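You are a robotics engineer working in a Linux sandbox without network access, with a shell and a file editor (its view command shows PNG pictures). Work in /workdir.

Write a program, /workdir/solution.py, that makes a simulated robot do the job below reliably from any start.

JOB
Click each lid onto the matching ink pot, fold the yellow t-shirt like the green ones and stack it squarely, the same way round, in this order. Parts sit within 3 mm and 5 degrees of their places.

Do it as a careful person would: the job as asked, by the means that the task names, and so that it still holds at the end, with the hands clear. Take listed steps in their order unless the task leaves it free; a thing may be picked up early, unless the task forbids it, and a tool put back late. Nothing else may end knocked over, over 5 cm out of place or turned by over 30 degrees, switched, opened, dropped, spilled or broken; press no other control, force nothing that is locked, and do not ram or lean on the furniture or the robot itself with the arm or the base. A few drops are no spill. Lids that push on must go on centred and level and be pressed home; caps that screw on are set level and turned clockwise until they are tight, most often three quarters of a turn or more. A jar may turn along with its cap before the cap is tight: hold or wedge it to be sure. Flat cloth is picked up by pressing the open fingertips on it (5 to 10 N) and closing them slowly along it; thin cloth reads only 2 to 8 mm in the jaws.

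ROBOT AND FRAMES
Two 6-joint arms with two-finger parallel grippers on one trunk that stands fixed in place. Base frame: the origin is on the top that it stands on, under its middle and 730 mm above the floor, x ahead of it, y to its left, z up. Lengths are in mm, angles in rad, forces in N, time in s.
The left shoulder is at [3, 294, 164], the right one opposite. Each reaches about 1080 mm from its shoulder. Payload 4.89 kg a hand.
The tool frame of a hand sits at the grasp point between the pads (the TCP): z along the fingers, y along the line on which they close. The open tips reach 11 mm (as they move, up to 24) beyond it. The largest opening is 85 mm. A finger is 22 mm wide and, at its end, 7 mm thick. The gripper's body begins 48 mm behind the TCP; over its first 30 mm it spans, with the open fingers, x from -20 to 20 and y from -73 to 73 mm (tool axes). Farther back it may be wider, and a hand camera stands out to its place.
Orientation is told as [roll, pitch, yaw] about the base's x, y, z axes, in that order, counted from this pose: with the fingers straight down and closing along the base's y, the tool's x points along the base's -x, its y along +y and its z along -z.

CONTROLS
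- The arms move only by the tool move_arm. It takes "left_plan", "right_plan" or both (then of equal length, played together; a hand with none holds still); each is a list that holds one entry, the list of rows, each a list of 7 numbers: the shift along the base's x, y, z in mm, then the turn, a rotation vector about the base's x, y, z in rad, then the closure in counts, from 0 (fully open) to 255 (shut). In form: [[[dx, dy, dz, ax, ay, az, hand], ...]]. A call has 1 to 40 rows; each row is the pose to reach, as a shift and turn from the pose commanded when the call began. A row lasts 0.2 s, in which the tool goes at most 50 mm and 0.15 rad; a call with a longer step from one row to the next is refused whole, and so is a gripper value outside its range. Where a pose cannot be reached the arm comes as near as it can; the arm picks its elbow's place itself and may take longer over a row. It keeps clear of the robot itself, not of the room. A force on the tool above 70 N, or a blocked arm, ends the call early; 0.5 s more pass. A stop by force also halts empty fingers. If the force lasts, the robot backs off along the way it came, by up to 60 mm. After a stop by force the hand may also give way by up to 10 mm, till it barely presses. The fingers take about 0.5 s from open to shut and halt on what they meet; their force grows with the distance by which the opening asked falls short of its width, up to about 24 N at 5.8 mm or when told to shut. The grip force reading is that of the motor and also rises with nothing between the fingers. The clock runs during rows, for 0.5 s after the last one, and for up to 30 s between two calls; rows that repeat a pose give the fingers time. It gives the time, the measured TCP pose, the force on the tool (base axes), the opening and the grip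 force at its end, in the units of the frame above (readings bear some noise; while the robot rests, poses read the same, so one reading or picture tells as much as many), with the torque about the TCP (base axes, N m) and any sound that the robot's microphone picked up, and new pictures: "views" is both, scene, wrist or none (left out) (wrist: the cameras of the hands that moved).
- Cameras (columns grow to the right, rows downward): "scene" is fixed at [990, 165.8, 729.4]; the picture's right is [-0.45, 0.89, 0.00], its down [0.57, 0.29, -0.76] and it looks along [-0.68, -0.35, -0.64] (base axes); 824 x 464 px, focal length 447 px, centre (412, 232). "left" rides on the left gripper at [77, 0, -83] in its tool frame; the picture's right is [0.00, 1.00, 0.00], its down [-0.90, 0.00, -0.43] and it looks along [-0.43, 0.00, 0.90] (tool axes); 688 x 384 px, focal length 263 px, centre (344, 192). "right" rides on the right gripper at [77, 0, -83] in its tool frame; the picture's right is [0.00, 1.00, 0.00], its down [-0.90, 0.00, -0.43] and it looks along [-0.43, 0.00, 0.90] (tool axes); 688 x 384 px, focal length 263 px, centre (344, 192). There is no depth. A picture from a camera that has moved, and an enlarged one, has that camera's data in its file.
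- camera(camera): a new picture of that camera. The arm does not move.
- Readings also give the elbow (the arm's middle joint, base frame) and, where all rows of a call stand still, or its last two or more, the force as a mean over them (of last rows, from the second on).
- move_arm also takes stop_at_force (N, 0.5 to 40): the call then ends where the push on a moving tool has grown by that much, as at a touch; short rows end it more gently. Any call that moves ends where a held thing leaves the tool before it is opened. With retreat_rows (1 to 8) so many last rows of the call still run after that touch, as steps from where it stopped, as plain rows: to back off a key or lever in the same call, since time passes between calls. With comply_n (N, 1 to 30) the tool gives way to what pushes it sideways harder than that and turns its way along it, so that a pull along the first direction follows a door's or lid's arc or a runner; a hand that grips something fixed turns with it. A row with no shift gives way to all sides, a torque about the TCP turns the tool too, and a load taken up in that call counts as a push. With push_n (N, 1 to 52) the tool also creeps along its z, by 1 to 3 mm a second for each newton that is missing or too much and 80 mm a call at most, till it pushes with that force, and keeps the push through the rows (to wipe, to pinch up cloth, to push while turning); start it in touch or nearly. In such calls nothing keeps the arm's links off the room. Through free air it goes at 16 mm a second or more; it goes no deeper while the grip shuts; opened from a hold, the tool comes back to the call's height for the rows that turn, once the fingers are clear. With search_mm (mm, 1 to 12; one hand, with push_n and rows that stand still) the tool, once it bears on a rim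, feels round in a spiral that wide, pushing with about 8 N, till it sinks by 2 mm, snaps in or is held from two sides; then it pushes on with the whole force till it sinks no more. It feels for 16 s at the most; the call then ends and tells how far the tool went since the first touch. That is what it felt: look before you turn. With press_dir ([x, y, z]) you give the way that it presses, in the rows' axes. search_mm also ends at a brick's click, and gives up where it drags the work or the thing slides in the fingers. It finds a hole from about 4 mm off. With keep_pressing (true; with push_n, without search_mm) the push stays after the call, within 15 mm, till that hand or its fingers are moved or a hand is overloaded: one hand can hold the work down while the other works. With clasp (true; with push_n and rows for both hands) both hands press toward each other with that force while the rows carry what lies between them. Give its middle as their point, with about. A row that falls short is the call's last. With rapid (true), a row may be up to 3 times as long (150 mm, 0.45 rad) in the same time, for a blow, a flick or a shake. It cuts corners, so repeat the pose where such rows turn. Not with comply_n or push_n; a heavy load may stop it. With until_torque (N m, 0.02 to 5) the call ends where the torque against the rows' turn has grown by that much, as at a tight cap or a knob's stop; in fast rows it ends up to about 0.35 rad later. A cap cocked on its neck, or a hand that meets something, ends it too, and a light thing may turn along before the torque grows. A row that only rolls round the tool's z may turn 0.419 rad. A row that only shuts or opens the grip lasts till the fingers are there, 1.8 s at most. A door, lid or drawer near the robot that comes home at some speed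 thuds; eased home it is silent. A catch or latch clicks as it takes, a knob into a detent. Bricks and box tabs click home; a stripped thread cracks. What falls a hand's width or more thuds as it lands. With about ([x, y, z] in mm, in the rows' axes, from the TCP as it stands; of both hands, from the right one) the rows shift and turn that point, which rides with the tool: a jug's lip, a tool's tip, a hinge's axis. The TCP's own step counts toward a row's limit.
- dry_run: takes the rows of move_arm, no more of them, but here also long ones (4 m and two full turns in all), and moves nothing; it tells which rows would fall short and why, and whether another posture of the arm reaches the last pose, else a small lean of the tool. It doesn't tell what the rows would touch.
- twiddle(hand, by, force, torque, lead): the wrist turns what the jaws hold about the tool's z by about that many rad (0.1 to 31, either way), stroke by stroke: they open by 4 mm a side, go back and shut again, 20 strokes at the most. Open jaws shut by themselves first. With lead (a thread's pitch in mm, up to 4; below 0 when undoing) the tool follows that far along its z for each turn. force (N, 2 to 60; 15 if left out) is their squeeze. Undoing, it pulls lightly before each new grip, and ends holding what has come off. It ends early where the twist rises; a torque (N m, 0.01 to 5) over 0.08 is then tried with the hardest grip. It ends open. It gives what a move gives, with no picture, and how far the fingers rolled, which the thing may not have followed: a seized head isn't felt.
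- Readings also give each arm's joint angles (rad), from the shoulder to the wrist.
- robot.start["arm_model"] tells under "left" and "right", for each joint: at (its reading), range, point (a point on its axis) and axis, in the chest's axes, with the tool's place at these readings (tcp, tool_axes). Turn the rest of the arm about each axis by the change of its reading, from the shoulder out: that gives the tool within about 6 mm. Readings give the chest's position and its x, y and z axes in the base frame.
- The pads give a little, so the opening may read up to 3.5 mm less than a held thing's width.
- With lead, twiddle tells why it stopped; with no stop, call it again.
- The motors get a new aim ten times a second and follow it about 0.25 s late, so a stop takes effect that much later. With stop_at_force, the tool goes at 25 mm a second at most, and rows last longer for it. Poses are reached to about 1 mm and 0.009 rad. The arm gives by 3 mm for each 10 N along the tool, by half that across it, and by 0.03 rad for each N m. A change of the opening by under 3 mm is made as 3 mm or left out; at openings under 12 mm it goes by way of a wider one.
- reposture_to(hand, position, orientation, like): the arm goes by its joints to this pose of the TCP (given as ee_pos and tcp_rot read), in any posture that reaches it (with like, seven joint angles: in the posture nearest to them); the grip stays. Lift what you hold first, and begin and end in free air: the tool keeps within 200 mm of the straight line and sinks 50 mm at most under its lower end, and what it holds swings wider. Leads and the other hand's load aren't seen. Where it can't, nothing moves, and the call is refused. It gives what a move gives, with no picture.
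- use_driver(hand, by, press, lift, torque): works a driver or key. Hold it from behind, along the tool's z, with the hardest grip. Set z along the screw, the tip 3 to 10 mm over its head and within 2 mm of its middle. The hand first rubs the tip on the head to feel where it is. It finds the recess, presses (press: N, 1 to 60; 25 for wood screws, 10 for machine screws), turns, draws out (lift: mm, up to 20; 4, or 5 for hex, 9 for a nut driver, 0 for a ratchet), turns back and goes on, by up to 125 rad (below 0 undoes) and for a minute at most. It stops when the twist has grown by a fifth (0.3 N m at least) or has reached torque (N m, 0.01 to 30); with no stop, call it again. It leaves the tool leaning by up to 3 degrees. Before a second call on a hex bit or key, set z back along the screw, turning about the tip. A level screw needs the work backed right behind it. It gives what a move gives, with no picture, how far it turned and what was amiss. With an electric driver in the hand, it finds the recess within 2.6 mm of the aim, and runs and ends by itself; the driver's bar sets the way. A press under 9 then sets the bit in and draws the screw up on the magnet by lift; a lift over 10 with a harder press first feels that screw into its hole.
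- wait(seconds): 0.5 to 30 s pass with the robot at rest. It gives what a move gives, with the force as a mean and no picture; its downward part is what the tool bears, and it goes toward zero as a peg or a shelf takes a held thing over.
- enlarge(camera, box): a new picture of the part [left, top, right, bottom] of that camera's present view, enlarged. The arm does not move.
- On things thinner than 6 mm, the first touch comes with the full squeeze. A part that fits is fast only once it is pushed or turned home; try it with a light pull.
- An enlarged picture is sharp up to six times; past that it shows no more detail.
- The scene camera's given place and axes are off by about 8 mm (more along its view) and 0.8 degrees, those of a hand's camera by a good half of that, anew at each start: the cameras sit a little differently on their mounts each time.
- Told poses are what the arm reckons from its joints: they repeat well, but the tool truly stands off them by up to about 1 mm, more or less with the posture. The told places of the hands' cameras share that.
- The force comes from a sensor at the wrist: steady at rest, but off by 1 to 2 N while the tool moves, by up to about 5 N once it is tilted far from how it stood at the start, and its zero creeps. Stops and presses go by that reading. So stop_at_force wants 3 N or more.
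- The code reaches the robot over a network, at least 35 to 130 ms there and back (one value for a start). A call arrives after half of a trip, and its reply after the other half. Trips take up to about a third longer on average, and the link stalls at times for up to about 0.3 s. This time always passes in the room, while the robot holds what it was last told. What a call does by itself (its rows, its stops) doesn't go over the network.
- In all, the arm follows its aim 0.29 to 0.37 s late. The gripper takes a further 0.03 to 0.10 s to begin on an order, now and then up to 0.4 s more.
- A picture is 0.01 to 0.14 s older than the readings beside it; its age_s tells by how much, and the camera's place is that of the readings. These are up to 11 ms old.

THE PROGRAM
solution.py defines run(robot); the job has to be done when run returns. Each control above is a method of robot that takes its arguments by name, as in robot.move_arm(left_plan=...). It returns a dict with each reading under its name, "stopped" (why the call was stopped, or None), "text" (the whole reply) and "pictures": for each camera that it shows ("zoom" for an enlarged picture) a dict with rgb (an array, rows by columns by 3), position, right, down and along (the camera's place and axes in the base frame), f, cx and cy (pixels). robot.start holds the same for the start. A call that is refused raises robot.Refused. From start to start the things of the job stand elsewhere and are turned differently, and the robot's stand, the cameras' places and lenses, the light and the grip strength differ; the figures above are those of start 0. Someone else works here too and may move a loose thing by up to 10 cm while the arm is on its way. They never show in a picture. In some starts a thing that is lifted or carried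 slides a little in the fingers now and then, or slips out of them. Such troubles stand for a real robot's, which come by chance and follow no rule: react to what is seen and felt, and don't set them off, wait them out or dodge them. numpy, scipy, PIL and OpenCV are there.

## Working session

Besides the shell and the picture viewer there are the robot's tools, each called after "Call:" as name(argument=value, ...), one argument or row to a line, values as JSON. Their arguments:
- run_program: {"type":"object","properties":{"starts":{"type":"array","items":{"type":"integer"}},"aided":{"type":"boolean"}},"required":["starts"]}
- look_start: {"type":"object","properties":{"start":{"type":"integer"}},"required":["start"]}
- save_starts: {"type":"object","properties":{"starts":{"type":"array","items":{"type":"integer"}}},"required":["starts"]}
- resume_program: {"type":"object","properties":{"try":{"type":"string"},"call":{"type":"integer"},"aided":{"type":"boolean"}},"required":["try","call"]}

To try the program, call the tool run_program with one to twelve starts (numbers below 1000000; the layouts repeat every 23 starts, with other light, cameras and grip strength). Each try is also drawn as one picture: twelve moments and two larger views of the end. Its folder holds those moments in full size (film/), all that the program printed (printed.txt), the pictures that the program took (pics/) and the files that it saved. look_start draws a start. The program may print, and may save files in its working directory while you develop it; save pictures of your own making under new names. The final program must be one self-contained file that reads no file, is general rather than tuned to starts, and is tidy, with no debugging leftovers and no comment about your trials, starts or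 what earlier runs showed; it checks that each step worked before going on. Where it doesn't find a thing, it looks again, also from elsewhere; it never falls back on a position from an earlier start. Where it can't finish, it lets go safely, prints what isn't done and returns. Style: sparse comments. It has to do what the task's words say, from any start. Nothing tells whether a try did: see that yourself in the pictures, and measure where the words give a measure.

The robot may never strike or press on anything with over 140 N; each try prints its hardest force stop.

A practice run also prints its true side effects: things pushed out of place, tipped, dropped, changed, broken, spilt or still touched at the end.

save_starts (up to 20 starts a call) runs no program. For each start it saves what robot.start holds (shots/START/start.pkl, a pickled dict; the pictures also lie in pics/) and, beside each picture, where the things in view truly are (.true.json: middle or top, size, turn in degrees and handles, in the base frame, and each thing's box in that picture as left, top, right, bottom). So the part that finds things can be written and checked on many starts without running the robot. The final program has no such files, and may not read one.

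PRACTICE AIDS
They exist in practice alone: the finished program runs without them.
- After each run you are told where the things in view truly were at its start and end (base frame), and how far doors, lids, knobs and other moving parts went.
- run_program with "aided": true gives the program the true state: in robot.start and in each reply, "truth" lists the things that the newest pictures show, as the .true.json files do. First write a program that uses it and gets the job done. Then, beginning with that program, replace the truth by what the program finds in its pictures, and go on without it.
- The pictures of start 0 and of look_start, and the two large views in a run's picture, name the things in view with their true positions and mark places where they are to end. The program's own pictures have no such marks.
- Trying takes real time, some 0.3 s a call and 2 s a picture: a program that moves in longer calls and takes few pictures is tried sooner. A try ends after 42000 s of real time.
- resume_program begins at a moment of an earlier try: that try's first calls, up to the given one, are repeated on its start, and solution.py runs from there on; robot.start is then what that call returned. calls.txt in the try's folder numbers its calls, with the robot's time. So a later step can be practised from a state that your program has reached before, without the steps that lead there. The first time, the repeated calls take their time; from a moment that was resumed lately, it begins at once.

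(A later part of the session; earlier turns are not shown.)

Call:
run_program(
  starts=[276,277,278,279,280,281,282,283,284,285,286,287],
)

```text
start 276: the program ran to its end; ended at 696 s after 377 calls; force stops 0; side effects: none; picture: runs/057_start276/film.png
truly, at the start (base frame, mm): ink pot strip middle [421.0, 100.0, 21.0], turned 91.0 degrees; green pot lid middle [356.0, 183.0, 11.0], turned 91.0 degrees; blue pot lid middle [542.0, 163.0, 11.0], turned 146.0 degrees; red pot lid middle [255.0, 172.0, 9.0], turned 127.0 degrees; purple pot lid middle [482.0, 186.0, 11.0], turned 91.0 degrees; black pot lid middle [419.0, 184.0, 11.0], turned 91.0 degrees; yellow t-shirt middle [176.0, -604.0, 33.0], its own corners (two of the hem, then the upper outer ends) [[132.0, -580.0, 1.0], [196.0, -594.0, 1.0], [263.0, -602.0, 1.0], [106.0, -630.0, 1.0]], the middle of its top edge [219.0, -609.0, 40.0], 18% lying open; folded green t-shirt middle [463.0, -613.0, 31.0], turned 87.0 degrees; inking mat middle [420.0, 142.0, 3.0], turned 91.0 degrees; folded green t-shirt middle [464.0, -613.0, 10.0], turned 84.0 degrees
truly, at the end (base frame, mm): ink pot strip middle [424.0, 101.0, 21.0], turned 91.0 degrees; green pot lid middle [528.0, 104.0, 33.0], turned 93.0 degrees; blue pot lid middle [476.0, 102.0, 33.0], turned 116.0 degrees; red pot lid middle [424.0, 101.0, 33.0], turned 130.0 degrees; purple pot lid middle [372.0, 100.0, 33.0], turned 93.0 degrees; black pot lid middle [320.0, 99.0, 33.0], turned 93.0 degrees; yellow t-shirt middle [395.0, -227.0, 12.0], its own corners (two of the hem, then the upper outer ends) [[247.0, -394.0, 14.0], [420.0, -331.0, 2.0], [619.0, -135.0, 3.0], [245.0, -150.0, 1.0]], the middle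 of its top edge [466.0, -143.0, 21.0], 48% lying open; inking mat middle [421.0, 142.0, 3.0], turned 91.0 degrees
Not done: the shirt (the shirt could not be spread out)

start 277: the program ran to its end; ended at 567 s after 211 calls; force stops 0; side effects: none; picture: runs/057_start277/film.png
truly, at the start (base frame, mm): ink pot strip middle [530.0, 91.0, 21.0], turned 93.0 degrees; green pot lid middle [462.0, 211.0, 10.0], turned -52.0 degrees; blue pot lid middle [652.0, 180.0, 11.0], turned 93.0 degrees; red pot lid middle [373.0, 165.0, 11.0], turned -83.0 degrees; purple pot lid middle [589.0, 178.0, 11.0], turned 93.0 degrees; black pot lid middle [531.0, 165.0, 11.0], turned 26.0 degrees; yellow t-shirt middle [280.0, -581.0, 33.0], its own corners (two of the hem, then the upper outer ends) [[230.0, -579.0, 1.0], [294.0, -563.0, 1.0], [357.0, -540.0, 1.0], [229.0, -636.0, 1.0]], the middle of its top edge [321.0, -566.0, 40.0], 19% lying open; folded green t-shirt middle [564.0, -623.0, 31.0], turned 83.0 degrees; folded green t-shirt middle [566.0, -620.0, 10.0], turned 81.0 degrees; inking mat middle [528.0, 133.0, 3.0], turned 93.0 degrees
truly, at the end (base frame, mm): ink pot strip middle [532.0, 92.0, 21.0], turned 93.0 degrees; green pot lid middle [636.0, 97.0, 33.0], turned -140.0 degrees; blue pot lid middle [584.0, 94.0, 33.0], turned 96.0 degrees; red pot lid middle [532.0, 92.0, 33.0], turned -79.0 degrees; purple pot lid middle [480.0, 90.0, 33.0], turned 96.0 degrees; black pot lid middle [428.0, 87.0, 33.0], turned 28.0 degrees; yellow t-shirt middle [579.0, -612.0, 54.0], its own corners (two of the hem, then the upper outer ends) [[466.0, -674.0, 52.0], [516.0, -527.0, 49.0], [543.0, -635.0, 54.0], [547.0, -571.0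, 57.0]], the middle of its top edge [462.0, -594.0, 43.0], 30% lying open; folded green t-shirt middle [570.0, -613.0, 31.0], turned 85.0 degrees; folded green t-shirt middle [571.0, -610.0, 10.0], turned 83.0 degrees
Done.

start 278: the program ran to its end; ended at 620 s after 233 calls; force stops 0; side effects: none; picture: runs/057_start278/film.png
truly, at the start (base frame, mm): ink pot strip middle [571.0, 111.0, 21.0], turned 107.0 degrees; green pot lid middle [486.0, 173.0, 11.0], turned 107.0 degrees; blue pot lid middle [697.0, 220.0, 11.0], turned -17.0 degrees; red pot lid middle [426.0, 154.0, 11.0], turned 107.0 degrees; purple pot lid middle [607.0, 210.0, 11.0], turned 107.0 degrees; black pot lid middle [547.0, 191.0, 11.0], turned 107.0 degrees; yellow t-shirt middle [323.0, -590.0, 33.0], its own corners (two of the hem, then the upper outer ends) [[276.0, -573.0, 1.0], [342.0, -577.0, 1.0], [409.0, -574.0, 1.0], [258.0, -628.0, 1.0]], the middle of its top edge [367.0, -587.0, 39.0], 18% lying open; inking mat middle [559.0, 151.0, 3.0], turned 107.0 degrees; folded green t-shirt middle [611.0, -579.0, 31.0], turned 93.0 degrees
truly, at the end (base frame, mm): ink pot strip middle [576.0, 109.0, 21.0], turned 107.0 degrees; green pot lid middle [675.0, 139.0, 33.0], turned 109.0 degrees; blue pot lid middle [625.0, 124.0, 33.0], turned -16.0 degrees; red pot lid middle [576.0, 109.0, 33.0], turned 109.0 degrees; purple pot lid middle [526.0, 94.0, 33.0], turned 109.0 degrees; black pot lid middle [476.0, 79.0, 33.0], turned 109.0 degrees; yellow t-shirt middle [614.0, -574.0, 54.0], its own corners (two of the hem, then the upper outer ends) [[534.0, -635.0, 51.0], [562.0, -478.0, 50.0], [572.0, -564.0, 62.0], [556.0, -560.0, 47.0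]], the middle of its top edge [496.0, -583.0, 30.0], 32% lying open; folded green t-shirt middle [616.0, -569.0, 31.0], turned 93.0 degrees; folded green t-shirt middle [615.0, -572.0, 10.0], turned 91.0 degrees
Done.

start 279: the program ran to its end; ended at 685 s after 230 calls; force stops 0; side effects: none; picture: runs/057_start279/film.png
truly, at the start (base frame, mm): ink pot strip middle [255.0, 85.0, 21.0], turned -92.0 degrees; green pot lid middle [324.0, 193.0, 11.0], turned -7.0 degrees; blue pot lid middle [394.0, 186.0, 11.0], turned -46.0 degrees; red pot lid middle [262.0, 172.0, 11.0], turned -152.0 degrees; purple pot lid middle [448.0, 97.0, 11.0], turned 8.0 degrees; black pot lid middle [528.0, 94.0, 11.0], turned 163.0 degrees; yellow t-shirt middle [169.0, -639.0, 33.0], its own corners (two of the hem, then the upper outer ends) [[120.0, -630.0, 1.0], [185.0, -624.0, 1.0], [251.0, -610.0, 1.0], [110.0, -686.0, 1.0]], the middle of its top edge [211.0, -630.0, 39.0], 18% lying open; folded green t-shirt middle [481.0, -642.0, 31.0], turned 92.0 degrees; folded green t-shirt middle [482.0, -646.0, 10.0], turned 89.0 degrees; inking mat middle [412.0, 135.0, 3.0], turned 89.0 degrees
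truly, at the end (base frame, mm): ink pot strip middle [261.0, 87.0, 21.0], turned -92.0 degrees; green pot lid middle [157.0, 90.0, 33.0], turned -12.0 degrees; blue pot lid middle [209.0, 89.0, 33.0], turned -47.0 degrees; red pot lid middle [261.0, 87.0, 33.0], turned -154.0 degrees; purple pot lid middle [313.0, 85.0, 33.0], turned 7.0 degrees; black pot lid middle [365.0, 83.0, 33.0], turned 162.0 degrees; yellow t-shirt middle [488.0, -626.0, 56.0], its own corners (two of the hem, then the upper outer ends) [[370.0, -699.0, 43.0], [441.0, -524.0, 57.0], [453.0, -637.0, 51.0], [449.0, -586.0, 53.0]], the middle of its top edge [367.0, -645.0, 43.0], 31% lying open; folded green t-shirt middle [475.0, -627.0, 31.0], turned 93.0 degrees; folded green t-shirt middle [474.0, -631.0, 10.0], turned 91.0 degrees
Done.

start 280: the program ran to its end; ended at 660 s after 265 calls; force stops 0; side effects: none; picture: runs/057_start280/film.png
truly, at the start (base frame, mm): ink pot strip middle [607.0, 89.0, 21.0], turned 90.0 degrees; green pot lid middle [546.0, 150.0, 11.0], turned 177.0 degrees; blue pot lid middle [763.0, 192.0, 10.0], turned -157.0 degrees; red pot lid middle [488.0, 190.0, 11.0], turned 165.0 degrees; purple pot lid middle [662.0, 162.0, 11.0], turned -152.0 degrees; black pot lid middle [606.0, 173.0, 11.0], turned 90.0 degrees; yellow t-shirt middle [362.0, -603.0, 33.0], its own corners (two of the hem, then the upper outer ends) [[317.0, -581.0, 1.0], [382.0, -592.0, 1.0], [449.0, -597.0, 1.0], [293.0, -633.0, 1.0]], the middle of its top edge [406.0, -605.0, 39.0], 18% lying open; inking mat middle [607.0, 131.0, 3.0], turned 90.0 degrees; folded green t-shirt middle [671.0, -627.0, 31.0], turned 94.0 degrees; folded green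 t-shirt middle [670.0, -633.0, 10.0], turned 91.0 degrees
truly, at the end (base frame, mm): ink pot strip middle [610.0, 91.0, 21.0], turned 89.0 degrees; green pot lid middle [714.0, 90.0, 33.0], turned 116.0 degrees; blue pot lid middle [662.0, 91.0, 33.0], turned 104.0 degrees; red pot lid middle [610.0, 91.0, 33.0], turned 166.0 degrees; purple pot lid middle [558.0, 92.0, 33.0], turned -152.0 degrees; black pot lid middle [506.0, 92.0, 33.0], turned 90.0 degrees; yellow t-shirt middle [659.0, -619.0, 52.0], its own corners (two of the hem, then the upper outer ends) [[580.0, -685.0, 49.0], [595.0, -578.0, 50.0], [609.0, -636.0, 60.0], [577.0, -628.0, 48.0]], the middle of its top edge [543.0, -620.0, 35.0], 31% lying open; folded green t-shirt middle [662.0, -620.0, 31.0], turned 95.0 degrees; folded green t-shirt middle [656.0, -623.0, 10.0], turned 93.0 degrees
Done.

start 281: the program ran to its end; ended at 702 s after 269 calls; force stops 0; side effects: none; picture: runs/057_start281/film.png
truly, at the start (base frame, mm): ink pot strip middle [185.0, 65.0, 21.0], turned 101.0 degrees; green pot lid middle [116.0, 165.0, 11.0], turned 132.0 degrees; blue pot lid middle [282.0, 303.0, 11.0], turned -77.0 degrees; red pot lid middle [25.0, 129.0, 9.0], turned 70.0 degrees; purple pot lid middle [204.0, 292.0, 11.0], turned 81.0 degrees; black pot lid middle [162.0, 207.0, 11.0], turned 132.0 degrees; yellow t-shirt middle [544.0, -538.0, 33.0], its own corners (two of the hem, then the upper outer ends) [[512.0, -577.0, 1.0], [538.0, -517.0, 1.0], [558.0, -452.0, 1.0], [557.0, -612.0, 1.0]], the middle of its top edge [556.0, -496.0, 40.0], 18% lying open; folded green t-shirt middle [735.0, -296.0, 31.0], turned 135.0 degrees; folded green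 t-shirt middle [738.0, -296.0, 10.0], turned 132.0 degrees; inking mat middle [190.0, 176.0, 3.0], turned 132.0 degrees
truly, at the end (base frame, mm): ink pot strip middle [188.0, 64.0, 21.0], turned 102.0 degrees; green pot lid middle [291.0, 85.0, 29.0], turned 143.0 degrees; blue pot lid middle [240.0, 74.0, 31.0], turned -81.0 degrees; red pot lid middle [189.0, 63.0, 33.0], turned 63.0 degrees; purple pot lid middle [138.0, 52.0, 35.0], turned 154.0 degrees; black pot lid middle [87.0, 42.0, 36.0], turned 129.0 degrees; yellow t-shirt middle [732.0, -280.0, 54.0], its own corners (two of the hem, then the upper outer ends) [[693.0, -378.0, 48.0], [643.0, -316.0, 49.0], [725.0, -310.0, 59.0], [710.0, -243.0, 52.0]], the middle of its top edge [664.0, -375.0, 43.0], 27% lying open; folded green t-shirt middle [730.0, -285.0, 31.0], turned 136.0 degrees; folded green t-shirt middle [732.0, -285.0, 10.0], turned 134.0 degrees
Done.

start 282: the program ran to its end; ended at 633 s after 245 calls; force stops 0; side effects: none; picture: runs/057_start282/film.png
truly, at the start (base frame, mm): ink pot strip middle [613.0, 102.0, 21.0], turned 84.0 degrees; green pot lid middle [559.0, 192.0, 11.0], turned 84.0 degrees; blue pot lid middle [741.0, 210.0, 10.0], turned -19.0 degrees; red pot lid middle [496.0, 199.0, 11.0], turned 84.0 degrees; purple pot lid middle [684.0, 179.0, 11.0], turned 84.0 degrees; black pot lid middle [621.0, 186.0, 11.0], turned 84.0 degrees; yellow t-shirt middle [360.0, -648.0, 33.0], its own corners (two of the hem, then the upper outer ends) [[311.0, -636.0, 1.0], [377.0, -634.0, 1.0], [443.0, -624.0, 1.0], [298.0, -691.0, 1.0]], the middle of its top edge [403.0, -642.0, 40.0], 18% lying open; inking mat middle [617.0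, 144.0, 3.0], turned 84.0 degrees
truly, at the end (base frame, mm): ink pot strip middle [618.0, 100.0, 21.0], turned 84.0 degrees; green pot lid middle [722.0, 90.0, 33.0], turned 77.0 degrees; blue pot lid middle [670.0, 95.0, 33.0], turned -114.0 degrees; red pot lid middle [618.0, 100.0, 33.0], turned 18.0 degrees; purple pot lid middle [567.0, 106.0, 33.0], turned 77.0 degrees; black pot lid middle [515.0, 111.0, 33.0], turned 76.0 degrees; yellow t-shirt middle [655.0, -616.0, 55.0], its own corners (two of the hem, then the upper outer ends) [[557.0, -665.0, 48.0], [594.0, -531.0, 50.0], [622.0, -640.0, 51.0], [628.0, -596.0, 59.0]], the middle of its top edge [534.0, -619.0, 39.0], 29% lying open; folded green t-shirt middle [653.0, -613.0, 31.0], turned 93.0 degrees; folded green t-shirt middle [648.0, -616.0, 10.0], turned 91.0 degrees
Done.

start 283: the program ran to its end; ended at 587 s after 217 calls; force stops 0; side effects: none; picture: runs/057_start283/film.png
truly, at the start (base frame, mm): ink pot strip middle [579.0, 74.0, 21.0], turned 100.0 degrees; green pot lid middle [502.0, 146.0, 11.0], turned 100.0 degrees; blue pot lid middle [716.0, 180.0, 11.0], turned 130.0 degrees; red pot lid middle [418.0, 107.0, 11.0], turned -110.0 degrees; purple pot lid middle [626.0, 168.0, 11.0], turned 100.0 degrees; black pot lid middle [552.0, 173.0, 11.0], turned 104.0 degrees; yellow t-shirt middle [336.0, -602.0, 33.0], its own corners (two of the hem, then the upper outer ends) [[294.0, -575.0, 1.0], [357.0, -594.0, 1.0], [423.0, -605.0, 1.0], [264.0, -624.0, 1.0]], the middle of its top edge [379.0, -609.0, 39.0], 18% lying open; inking mat middle [572.0, 116.0, 3.0], turned 100.0 degrees; folded green t-shirt middle [613.0, -605.0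, 31.0], turned 89.0 degrees; folded green t-shirt middle [615.0, -607.0, 10.0], turned 87.0 degrees
truly, at the end (base frame, mm): ink pot strip middle [584.0, 75.0, 21.0], turned 100.0 degrees; green pot lid middle [687.0, 93.0, 33.0], turned 94.0 degrees; blue pot lid middle [635.0, 84.0, 33.0], turned 126.0 degrees; red pot lid middle [584.0, 75.0, 33.0], turned -116.0 degrees; purple pot lid middle [533.0, 66.0, 33.0], turned 93.0 degrees; black pot lid middle [482.0, 56.0, 33.0], turned 99.0 degrees; yellow t-shirt middle [611.0, -606.0, 55.0], its own corners (two of the hem, then the upper outer ends) [[514.0, -651.0, 50.0], [573.0, -504.0, 55.0], [582.0, -607.0, 56.0], [560.0, -560.0, 50.0]], the middle of its top edge [486.0, -608.0, 43.0], 29% lying open; folded green t-shirt middle [602.0, -599.0, 31.0], turned 88.0 degrees; folded green t-shirt middle [601.0, -598.0, 10.0], turned 86.0 degrees
Done.

start 284: the program ran to its end; ended at 691 s after 251 calls; force stops 0; side effects: none; picture: runs/057_start284/film.png
truly, at the start (base frame, mm): ink pot strip middle [618.0, 74.0, 21.0], turned 94.0 degrees; green pot lid middle [551.0, 194.0, 10.0], turned -86.0 degrees; blue pot lid middle [731.0, 201.0, 11.0], turned 19.0 degrees; red pot lid middle [499.0, 133.0, 11.0], turned 46.0 degrees; purple pot lid middle [685.0, 139.0, 11.0], turned -173.0 degrees; black pot lid middle [612.0, 158.0, 11.0], turned 94.0 degrees; yellow t-shirt middle [408.0, -661.0, 33.0], its own corners (two of the hem, then the upper outer ends) [[362.0, -642.0, 1.0], [427.0, -649.0, 1.0], [494.0, -649.0, 1.0], [341.0, -695.0, 1.0]], the middle of its top edge [452.0, -661.0, 39.0], 19% lying open; inking mat middle [615.0, 116.0, 3.0], turned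 94.0 degrees
truly, at the end (base frame, mm): ink pot strip middle [627.0, 56.0, 21.0], turned 97.0 degrees; green pot lid middle [731.0, 69.0, 33.0], turned -167.0 degrees; blue pot lid middle [679.0, 63.0, 33.0], turned -65.0 degrees; red pot lid middle [627.0, 56.0, 33.0], turned 42.0 degrees; purple pot lid middle [576.0, 50.0, 33.0], turned 141.0 degrees; black pot lid middle [524.0, 44.0, 33.0], turned 101.0 degrees; yellow t-shirt middle [660.0, -574.0, 56.0], its own corners (two of the hem, then the upper outer ends) [[560.0, -646.0, 43.0], [627.0, -500.0, 47.0], [624.0, -604.0, 60.0], [611.0, -530.0, 55.0]], the middle of its top edge [539.0, -572.0, 30.0], 29% lying open; folded green t-shirt middle [659.0, -572.0, 31.0], turned 92.0 degrees; folded green t-shirt middle [652.0, -570.0, 10.0], turned 88.0 degrees
Done.

start 285: the program ran to its end; ended at 622 s after 226 calls; force stops 0; side effects: none; picture: runs/057_start285/film.png
truly, at the start (base frame, mm): ink pot strip middle [683.0, 73.0, 21.0], turned -82.0 degrees; green pot lid middle [756.0, 159.0, 11.0], turned 53.0 degrees; blue pot lid middle [761.0, 234.0, 9.0], turned 130.0 degrees; red pot lid middle [498.0, 161.0, 11.0], turned -51.0 degrees; purple pot lid middle [670.0, 220.0, 11.0], turned -82.0 degrees; black pot lid middle [623.0, 185.0, 11.0], turned 94.0 degrees; yellow t-shirt middle [355.0, -662.0, 33.0], its own corners (two of the hem, then the upper outer ends) [[306.0, -651.0, 1.0], [371.0, -647.0, 1.0], [437.0, -636.0, 1.0], [295.0, -707.0, 1.0]], the middle of its top edge [397.0, -654.0, 39.0], 18% lying open; folded green t-shirt middle [671.0, -594.0, 31.0], turned 95.0 degrees; inking mat middle [626.0, 143.0, 3.0], turned 94.0 degrees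; folded green t-shirt middle [671.0, -599.0, 10.0], turned 92.0 degrees
truly, at the end (base frame, mm): ink pot strip middle [688.0, 76.0, 21.0], turned -81.0 degrees; green pot lid middle [585.0, 60.0, 33.0], turned 47.0 degrees; blue pot lid middle [636.0, 68.0, 33.0], turned 47.0 degrees; red pot lid middle [688.0, 76.0, 33.0], turned -57.0 degrees; purple pot lid middle [739.0, 83.0, 33.0], turned -90.0 degrees; black pot lid middle [791.0, 91.0, 33.0], turned -93.0 degrees; yellow t-shirt middle [668.0, -590.0, 56.0], its own corners (two of the hem, then the upper outer ends) [[577.0, -638.0, 51.0], [590.0, -523.0, 47.0], [641.0, -600.0, 51.0], [631.0, -548.0, 62.0]], the middle of its top edge [547.0, -591.0, 43.0], 28% lying open; folded green t-shirt middle [661.0, -587.0, 31.0], turned 93.0 degrees; folded green t-shirt middle [657.0, -589.0, 10.0], turned 91.0 degrees
Done.

start 286: the program ran to its end; ended at 637 s after 226 calls; force stops 0; side effects: none; picture: runs/057_start286/film.png
truly, at the start (base frame, mm): ink pot strip middle [483.0, 113.0, 21.0], turned -86.0 degrees; green pot lid middle [357.0, 194.0, 11.0], turned 92.0 degrees; blue pot lid middle [544.0, 216.0, 11.0], turned -79.0 degrees; red pot lid middle [294.0, 191.0, 11.0], turned 92.0 degrees; purple pot lid middle [420.0, 220.0, 11.0], turned -174.0 degrees; black pot lid middle [300.0, 130.0, 11.0], turned 77.0 degrees; yellow t-shirt middle [153.0, -660.0, 33.0], its own corners (two of the hem, then the upper outer ends) [[104.0, -652.0, 1.0], [168.0, -644.0, 1.0], [234.0, -629.0, 1.0], [95.0, -708.0, 1.0]], the middle of its top edge [195.0, -650.0, 40.0], 18% lying open; folded green t-shirt middle [473.0, -608.0, 31.0], turned 92.0 degrees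; folded green t-shirt middle [475.0, -612.0, 10.0], turned 90.0 degrees; inking mat middle [422.0, 154.0, 3.0], turned 92.0 degrees
truly, at the end (base frame, mm): ink pot strip middle [484.0, 115.0, 21.0], turned -86.0 degrees; green pot lid middle [381.0, 107.0, 33.0], turned 98.0 degrees; blue pot lid middle [432.0, 111.0, 33.0], turned -74.0 degrees; red pot lid middle [484.0, 115.0, 33.0], turned 96.0 degrees; purple pot lid middle [536.0, 118.0, 33.0], turned -169.0 degrees; black pot lid middle [588.0, 122.0, 33.0], turned 36.0 degrees; yellow t-shirt middle [487.0, -602.0, 56.0], its own corners (two of the hem, then the upper outer ends) [[411.0, -670.0, 51.0], [413.0, -564.0, 48.0], [430.0, -644.0, 60.0], [446.0, -552.0, 58.0]], the middle of its top edge [362.0, -604.0, 42.0], 29% lying open; folded green t-shirt middle [477.0, -599.0, 31.0], turned 93.0 degrees; folded green t-shirt middle [476.0, -602.0, 10.0], turned 91.0 degrees
Done.

start 287: the program ran to its end; ended at 590 s after 230 calls; force stops 0; side effects: none; picture: runs/057_start287/film.png
truly, at the start (base frame, mm): ink pot strip middle [527.0, 98.0, 21.0], turned 90.0 degrees; green pot lid middle [363.0, 99.0, 9.0], turned 14.0 degrees; blue pot lid middle [645.0, 161.0, 11.0], turned -71.0 degrees; red pot lid middle [407.0, 197.0, 11.0], turned 55.0 degrees; purple pot lid middle [590.0, 182.0, 11.0], turned 90.0 degrees; black pot lid middle [527.0, 182.0, 11.0], turned 90.0 degrees; yellow t-shirt middle [264.0, -613.0, 33.0], its own corners (two of the hem, then the upper outer ends) [[217.0, -598.0, 1.0], [282.0, -600.0, 1.0], [349.0, -595.0, 1.0], [200.0, -652.0, 1.0]], the middle of its top edge [308.0, -609.0, 40.0], 19% lying open; folded green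 t-shirt middle [560.0, -557.0, 31.0], turned 94.0 degrees; inking mat middle [527.0, 140.0, 3.0], turned 90.0 degrees
truly, at the end (base frame, mm): ink pot strip middle [528.0, 100.0, 21.0], turned 90.0 degrees; green pot lid middle [632.0, 100.0, 33.0], turned 13.0 degrees; blue pot lid middle [580.0, 100.0, 33.0], turned -101.0 degrees; red pot lid middle [528.0, 100.0, 33.0], turned 55.0 degrees; purple pot lid middle [476.0, 100.0, 33.0], turned 89.0 degrees; black pot lid middle [424.0, 100.0, 33.0], turned 89.0 degrees; yellow t-shirt middle [565.0, -552.0, 54.0], its own corners (two of the hem, then the upper outer ends) [[469.0, -600.0, 56.0], [492.0, -478.0, 49.0], [532.0, -569.0, 52.0], [518.0, -524.0, 53.0]], the middle of its top edge [451.0, -568.0, 41.0], 29% lying open; folded green t-shirt middle [565.0, -549.0, 31.0], turned 93.0 degrees; folded green t-shirt middle [565.0, -552.0, 10.0], turned 91.0 degrees
Done.
```

```bash
cd /workdir/tmp; cat > ends_057.txt <<'E'
277 570 -613 85 466 -674 52 516 -527 49
278 616 -569 93 534 -635 51 562 -478 50
279 475 -627 93 370 -699 43 441 -524 57
280 662 -620 95 580 -685 49 595 -578 50
281 730 -285 136 693 -378 48 643 -316 49
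282 653 -613 93 557 -665 48 594 -531 50
283 602 -599 88 514 -651 50 573 -504 55
284 659 -572 92 560 -646 43 627 -500 47
285 661 -587 93 577 -638 51 590 -523 47
286 477 -599 93 411 -670 51 413 -564 48
287 565 -549 93 469 -600 56 492 -478 49
E
python un.py 057; ls ../runs/057_start276/pics | grep png | tr '\n' ' '
```

```text
277 252_right.png edges [ 7  7 -2 13] box 192 x 229 ang -5.3 out 4/8 collar -4 hems [-70.  81.] [52. 49.]
278 274_right.png edges [15  9 -1 -1] box 208 x 223 ang -2.1 out 3/6 collar -12 hems [-62.  94.] [51. 50.]
279 275_right.png edges [12  4  2 15] box 196 x 230 ang -0.0 out 6/10 collar -14 hems [-66. 105.] [43. 57.]
280 309_right.png edges [  8  10   5 -11] box 193 x 222 ang +1.6 out 8/11 collar 12 hems [-58.  48.] [49. 50.]
281 313_right.png edges [ -3  -3   8 -11] box 174 x 225 ang +1.0 out 5/8 collar -14 hems [-38.  41.] [48. 49.]
282 288_right.png edges [14 -2 11 10] box 190 x 238 ang -3.0 out 4/6 collar -4 hems [-47.  85.] [48. 50.]
283 258_right.png edges [ 9 -3  3  6] box 188 x 230 ang -0.0 out 4/7 collar -6 hems [-55.  94.] [50. 55.]
284 297_right.png edges [-4  0 -5  9] box 181 x 222 ang -2.5 out 2/4 collar -2 hems [-70.  73.] [43. 47.]
285 269_right.png edges [ 7 -5 -5 -2] box 182 x 219 ang -0.8 out 7/9 collar 4 hems [-47.  68.] [51. 47.]
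286 269_right.png edges [-3  0 -5 13] box 174 x 238 ang -2.8 out 7/10 collar 0 hems [-67.  38.] [51. 48.]
287 271_right.png edges [ 7  5 -6  5] box 193 x 225 ang -3.8 out 5/11 collar -12 hems [-46.  75.] [56. 49.]
000_left.png 000_right.png 000_scene.png 002_left.png 005_left.png 007_left.png 010_left.png 012_left.png 015_right.png 017_right.png 020_right.png 023_right.png 026_zoom.png 029_zoom.png 034_zoom.png 049_zoom.png 052_zoom.png 057_zoom.png 070_zoom.png 072_zoom.png 075_zoom.png 077_zoom.png 082_zoom.png 087_zoom.png 099_zoom.png 102_zoom.png 107_zoom.png 120_zoom.png 123_zoom.png 128_zoom.png 138_scene.png 140_right.png 142_right.png 144_right.png 147_right.png 149_right.png 151_right.png 153_right.png 156_right.png 158_right.png 160_right.png 162_right.png 164_right.png 166_right.png 169_right.png 178_right.png 187_right.png 190_right.png 199_right.png 201_right.png 210_right.png 212_right.png 221_right.png 223_right.png 232_right.png 241_right.png 250_right.png 259_right.png 268_right.png 277_right.png 285_right.png 288_right.png 290_right.png 292_right.png 300_right.png 308_right.png 315_right.png 323_right.png 330_right.png 338_right.png 345_right.png 352_right.png 360_right.png 367_right.png 375_right.png 382_right.png 389_right.png 397_right.png 404_right.png 411_right.png 419_right.png 
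```

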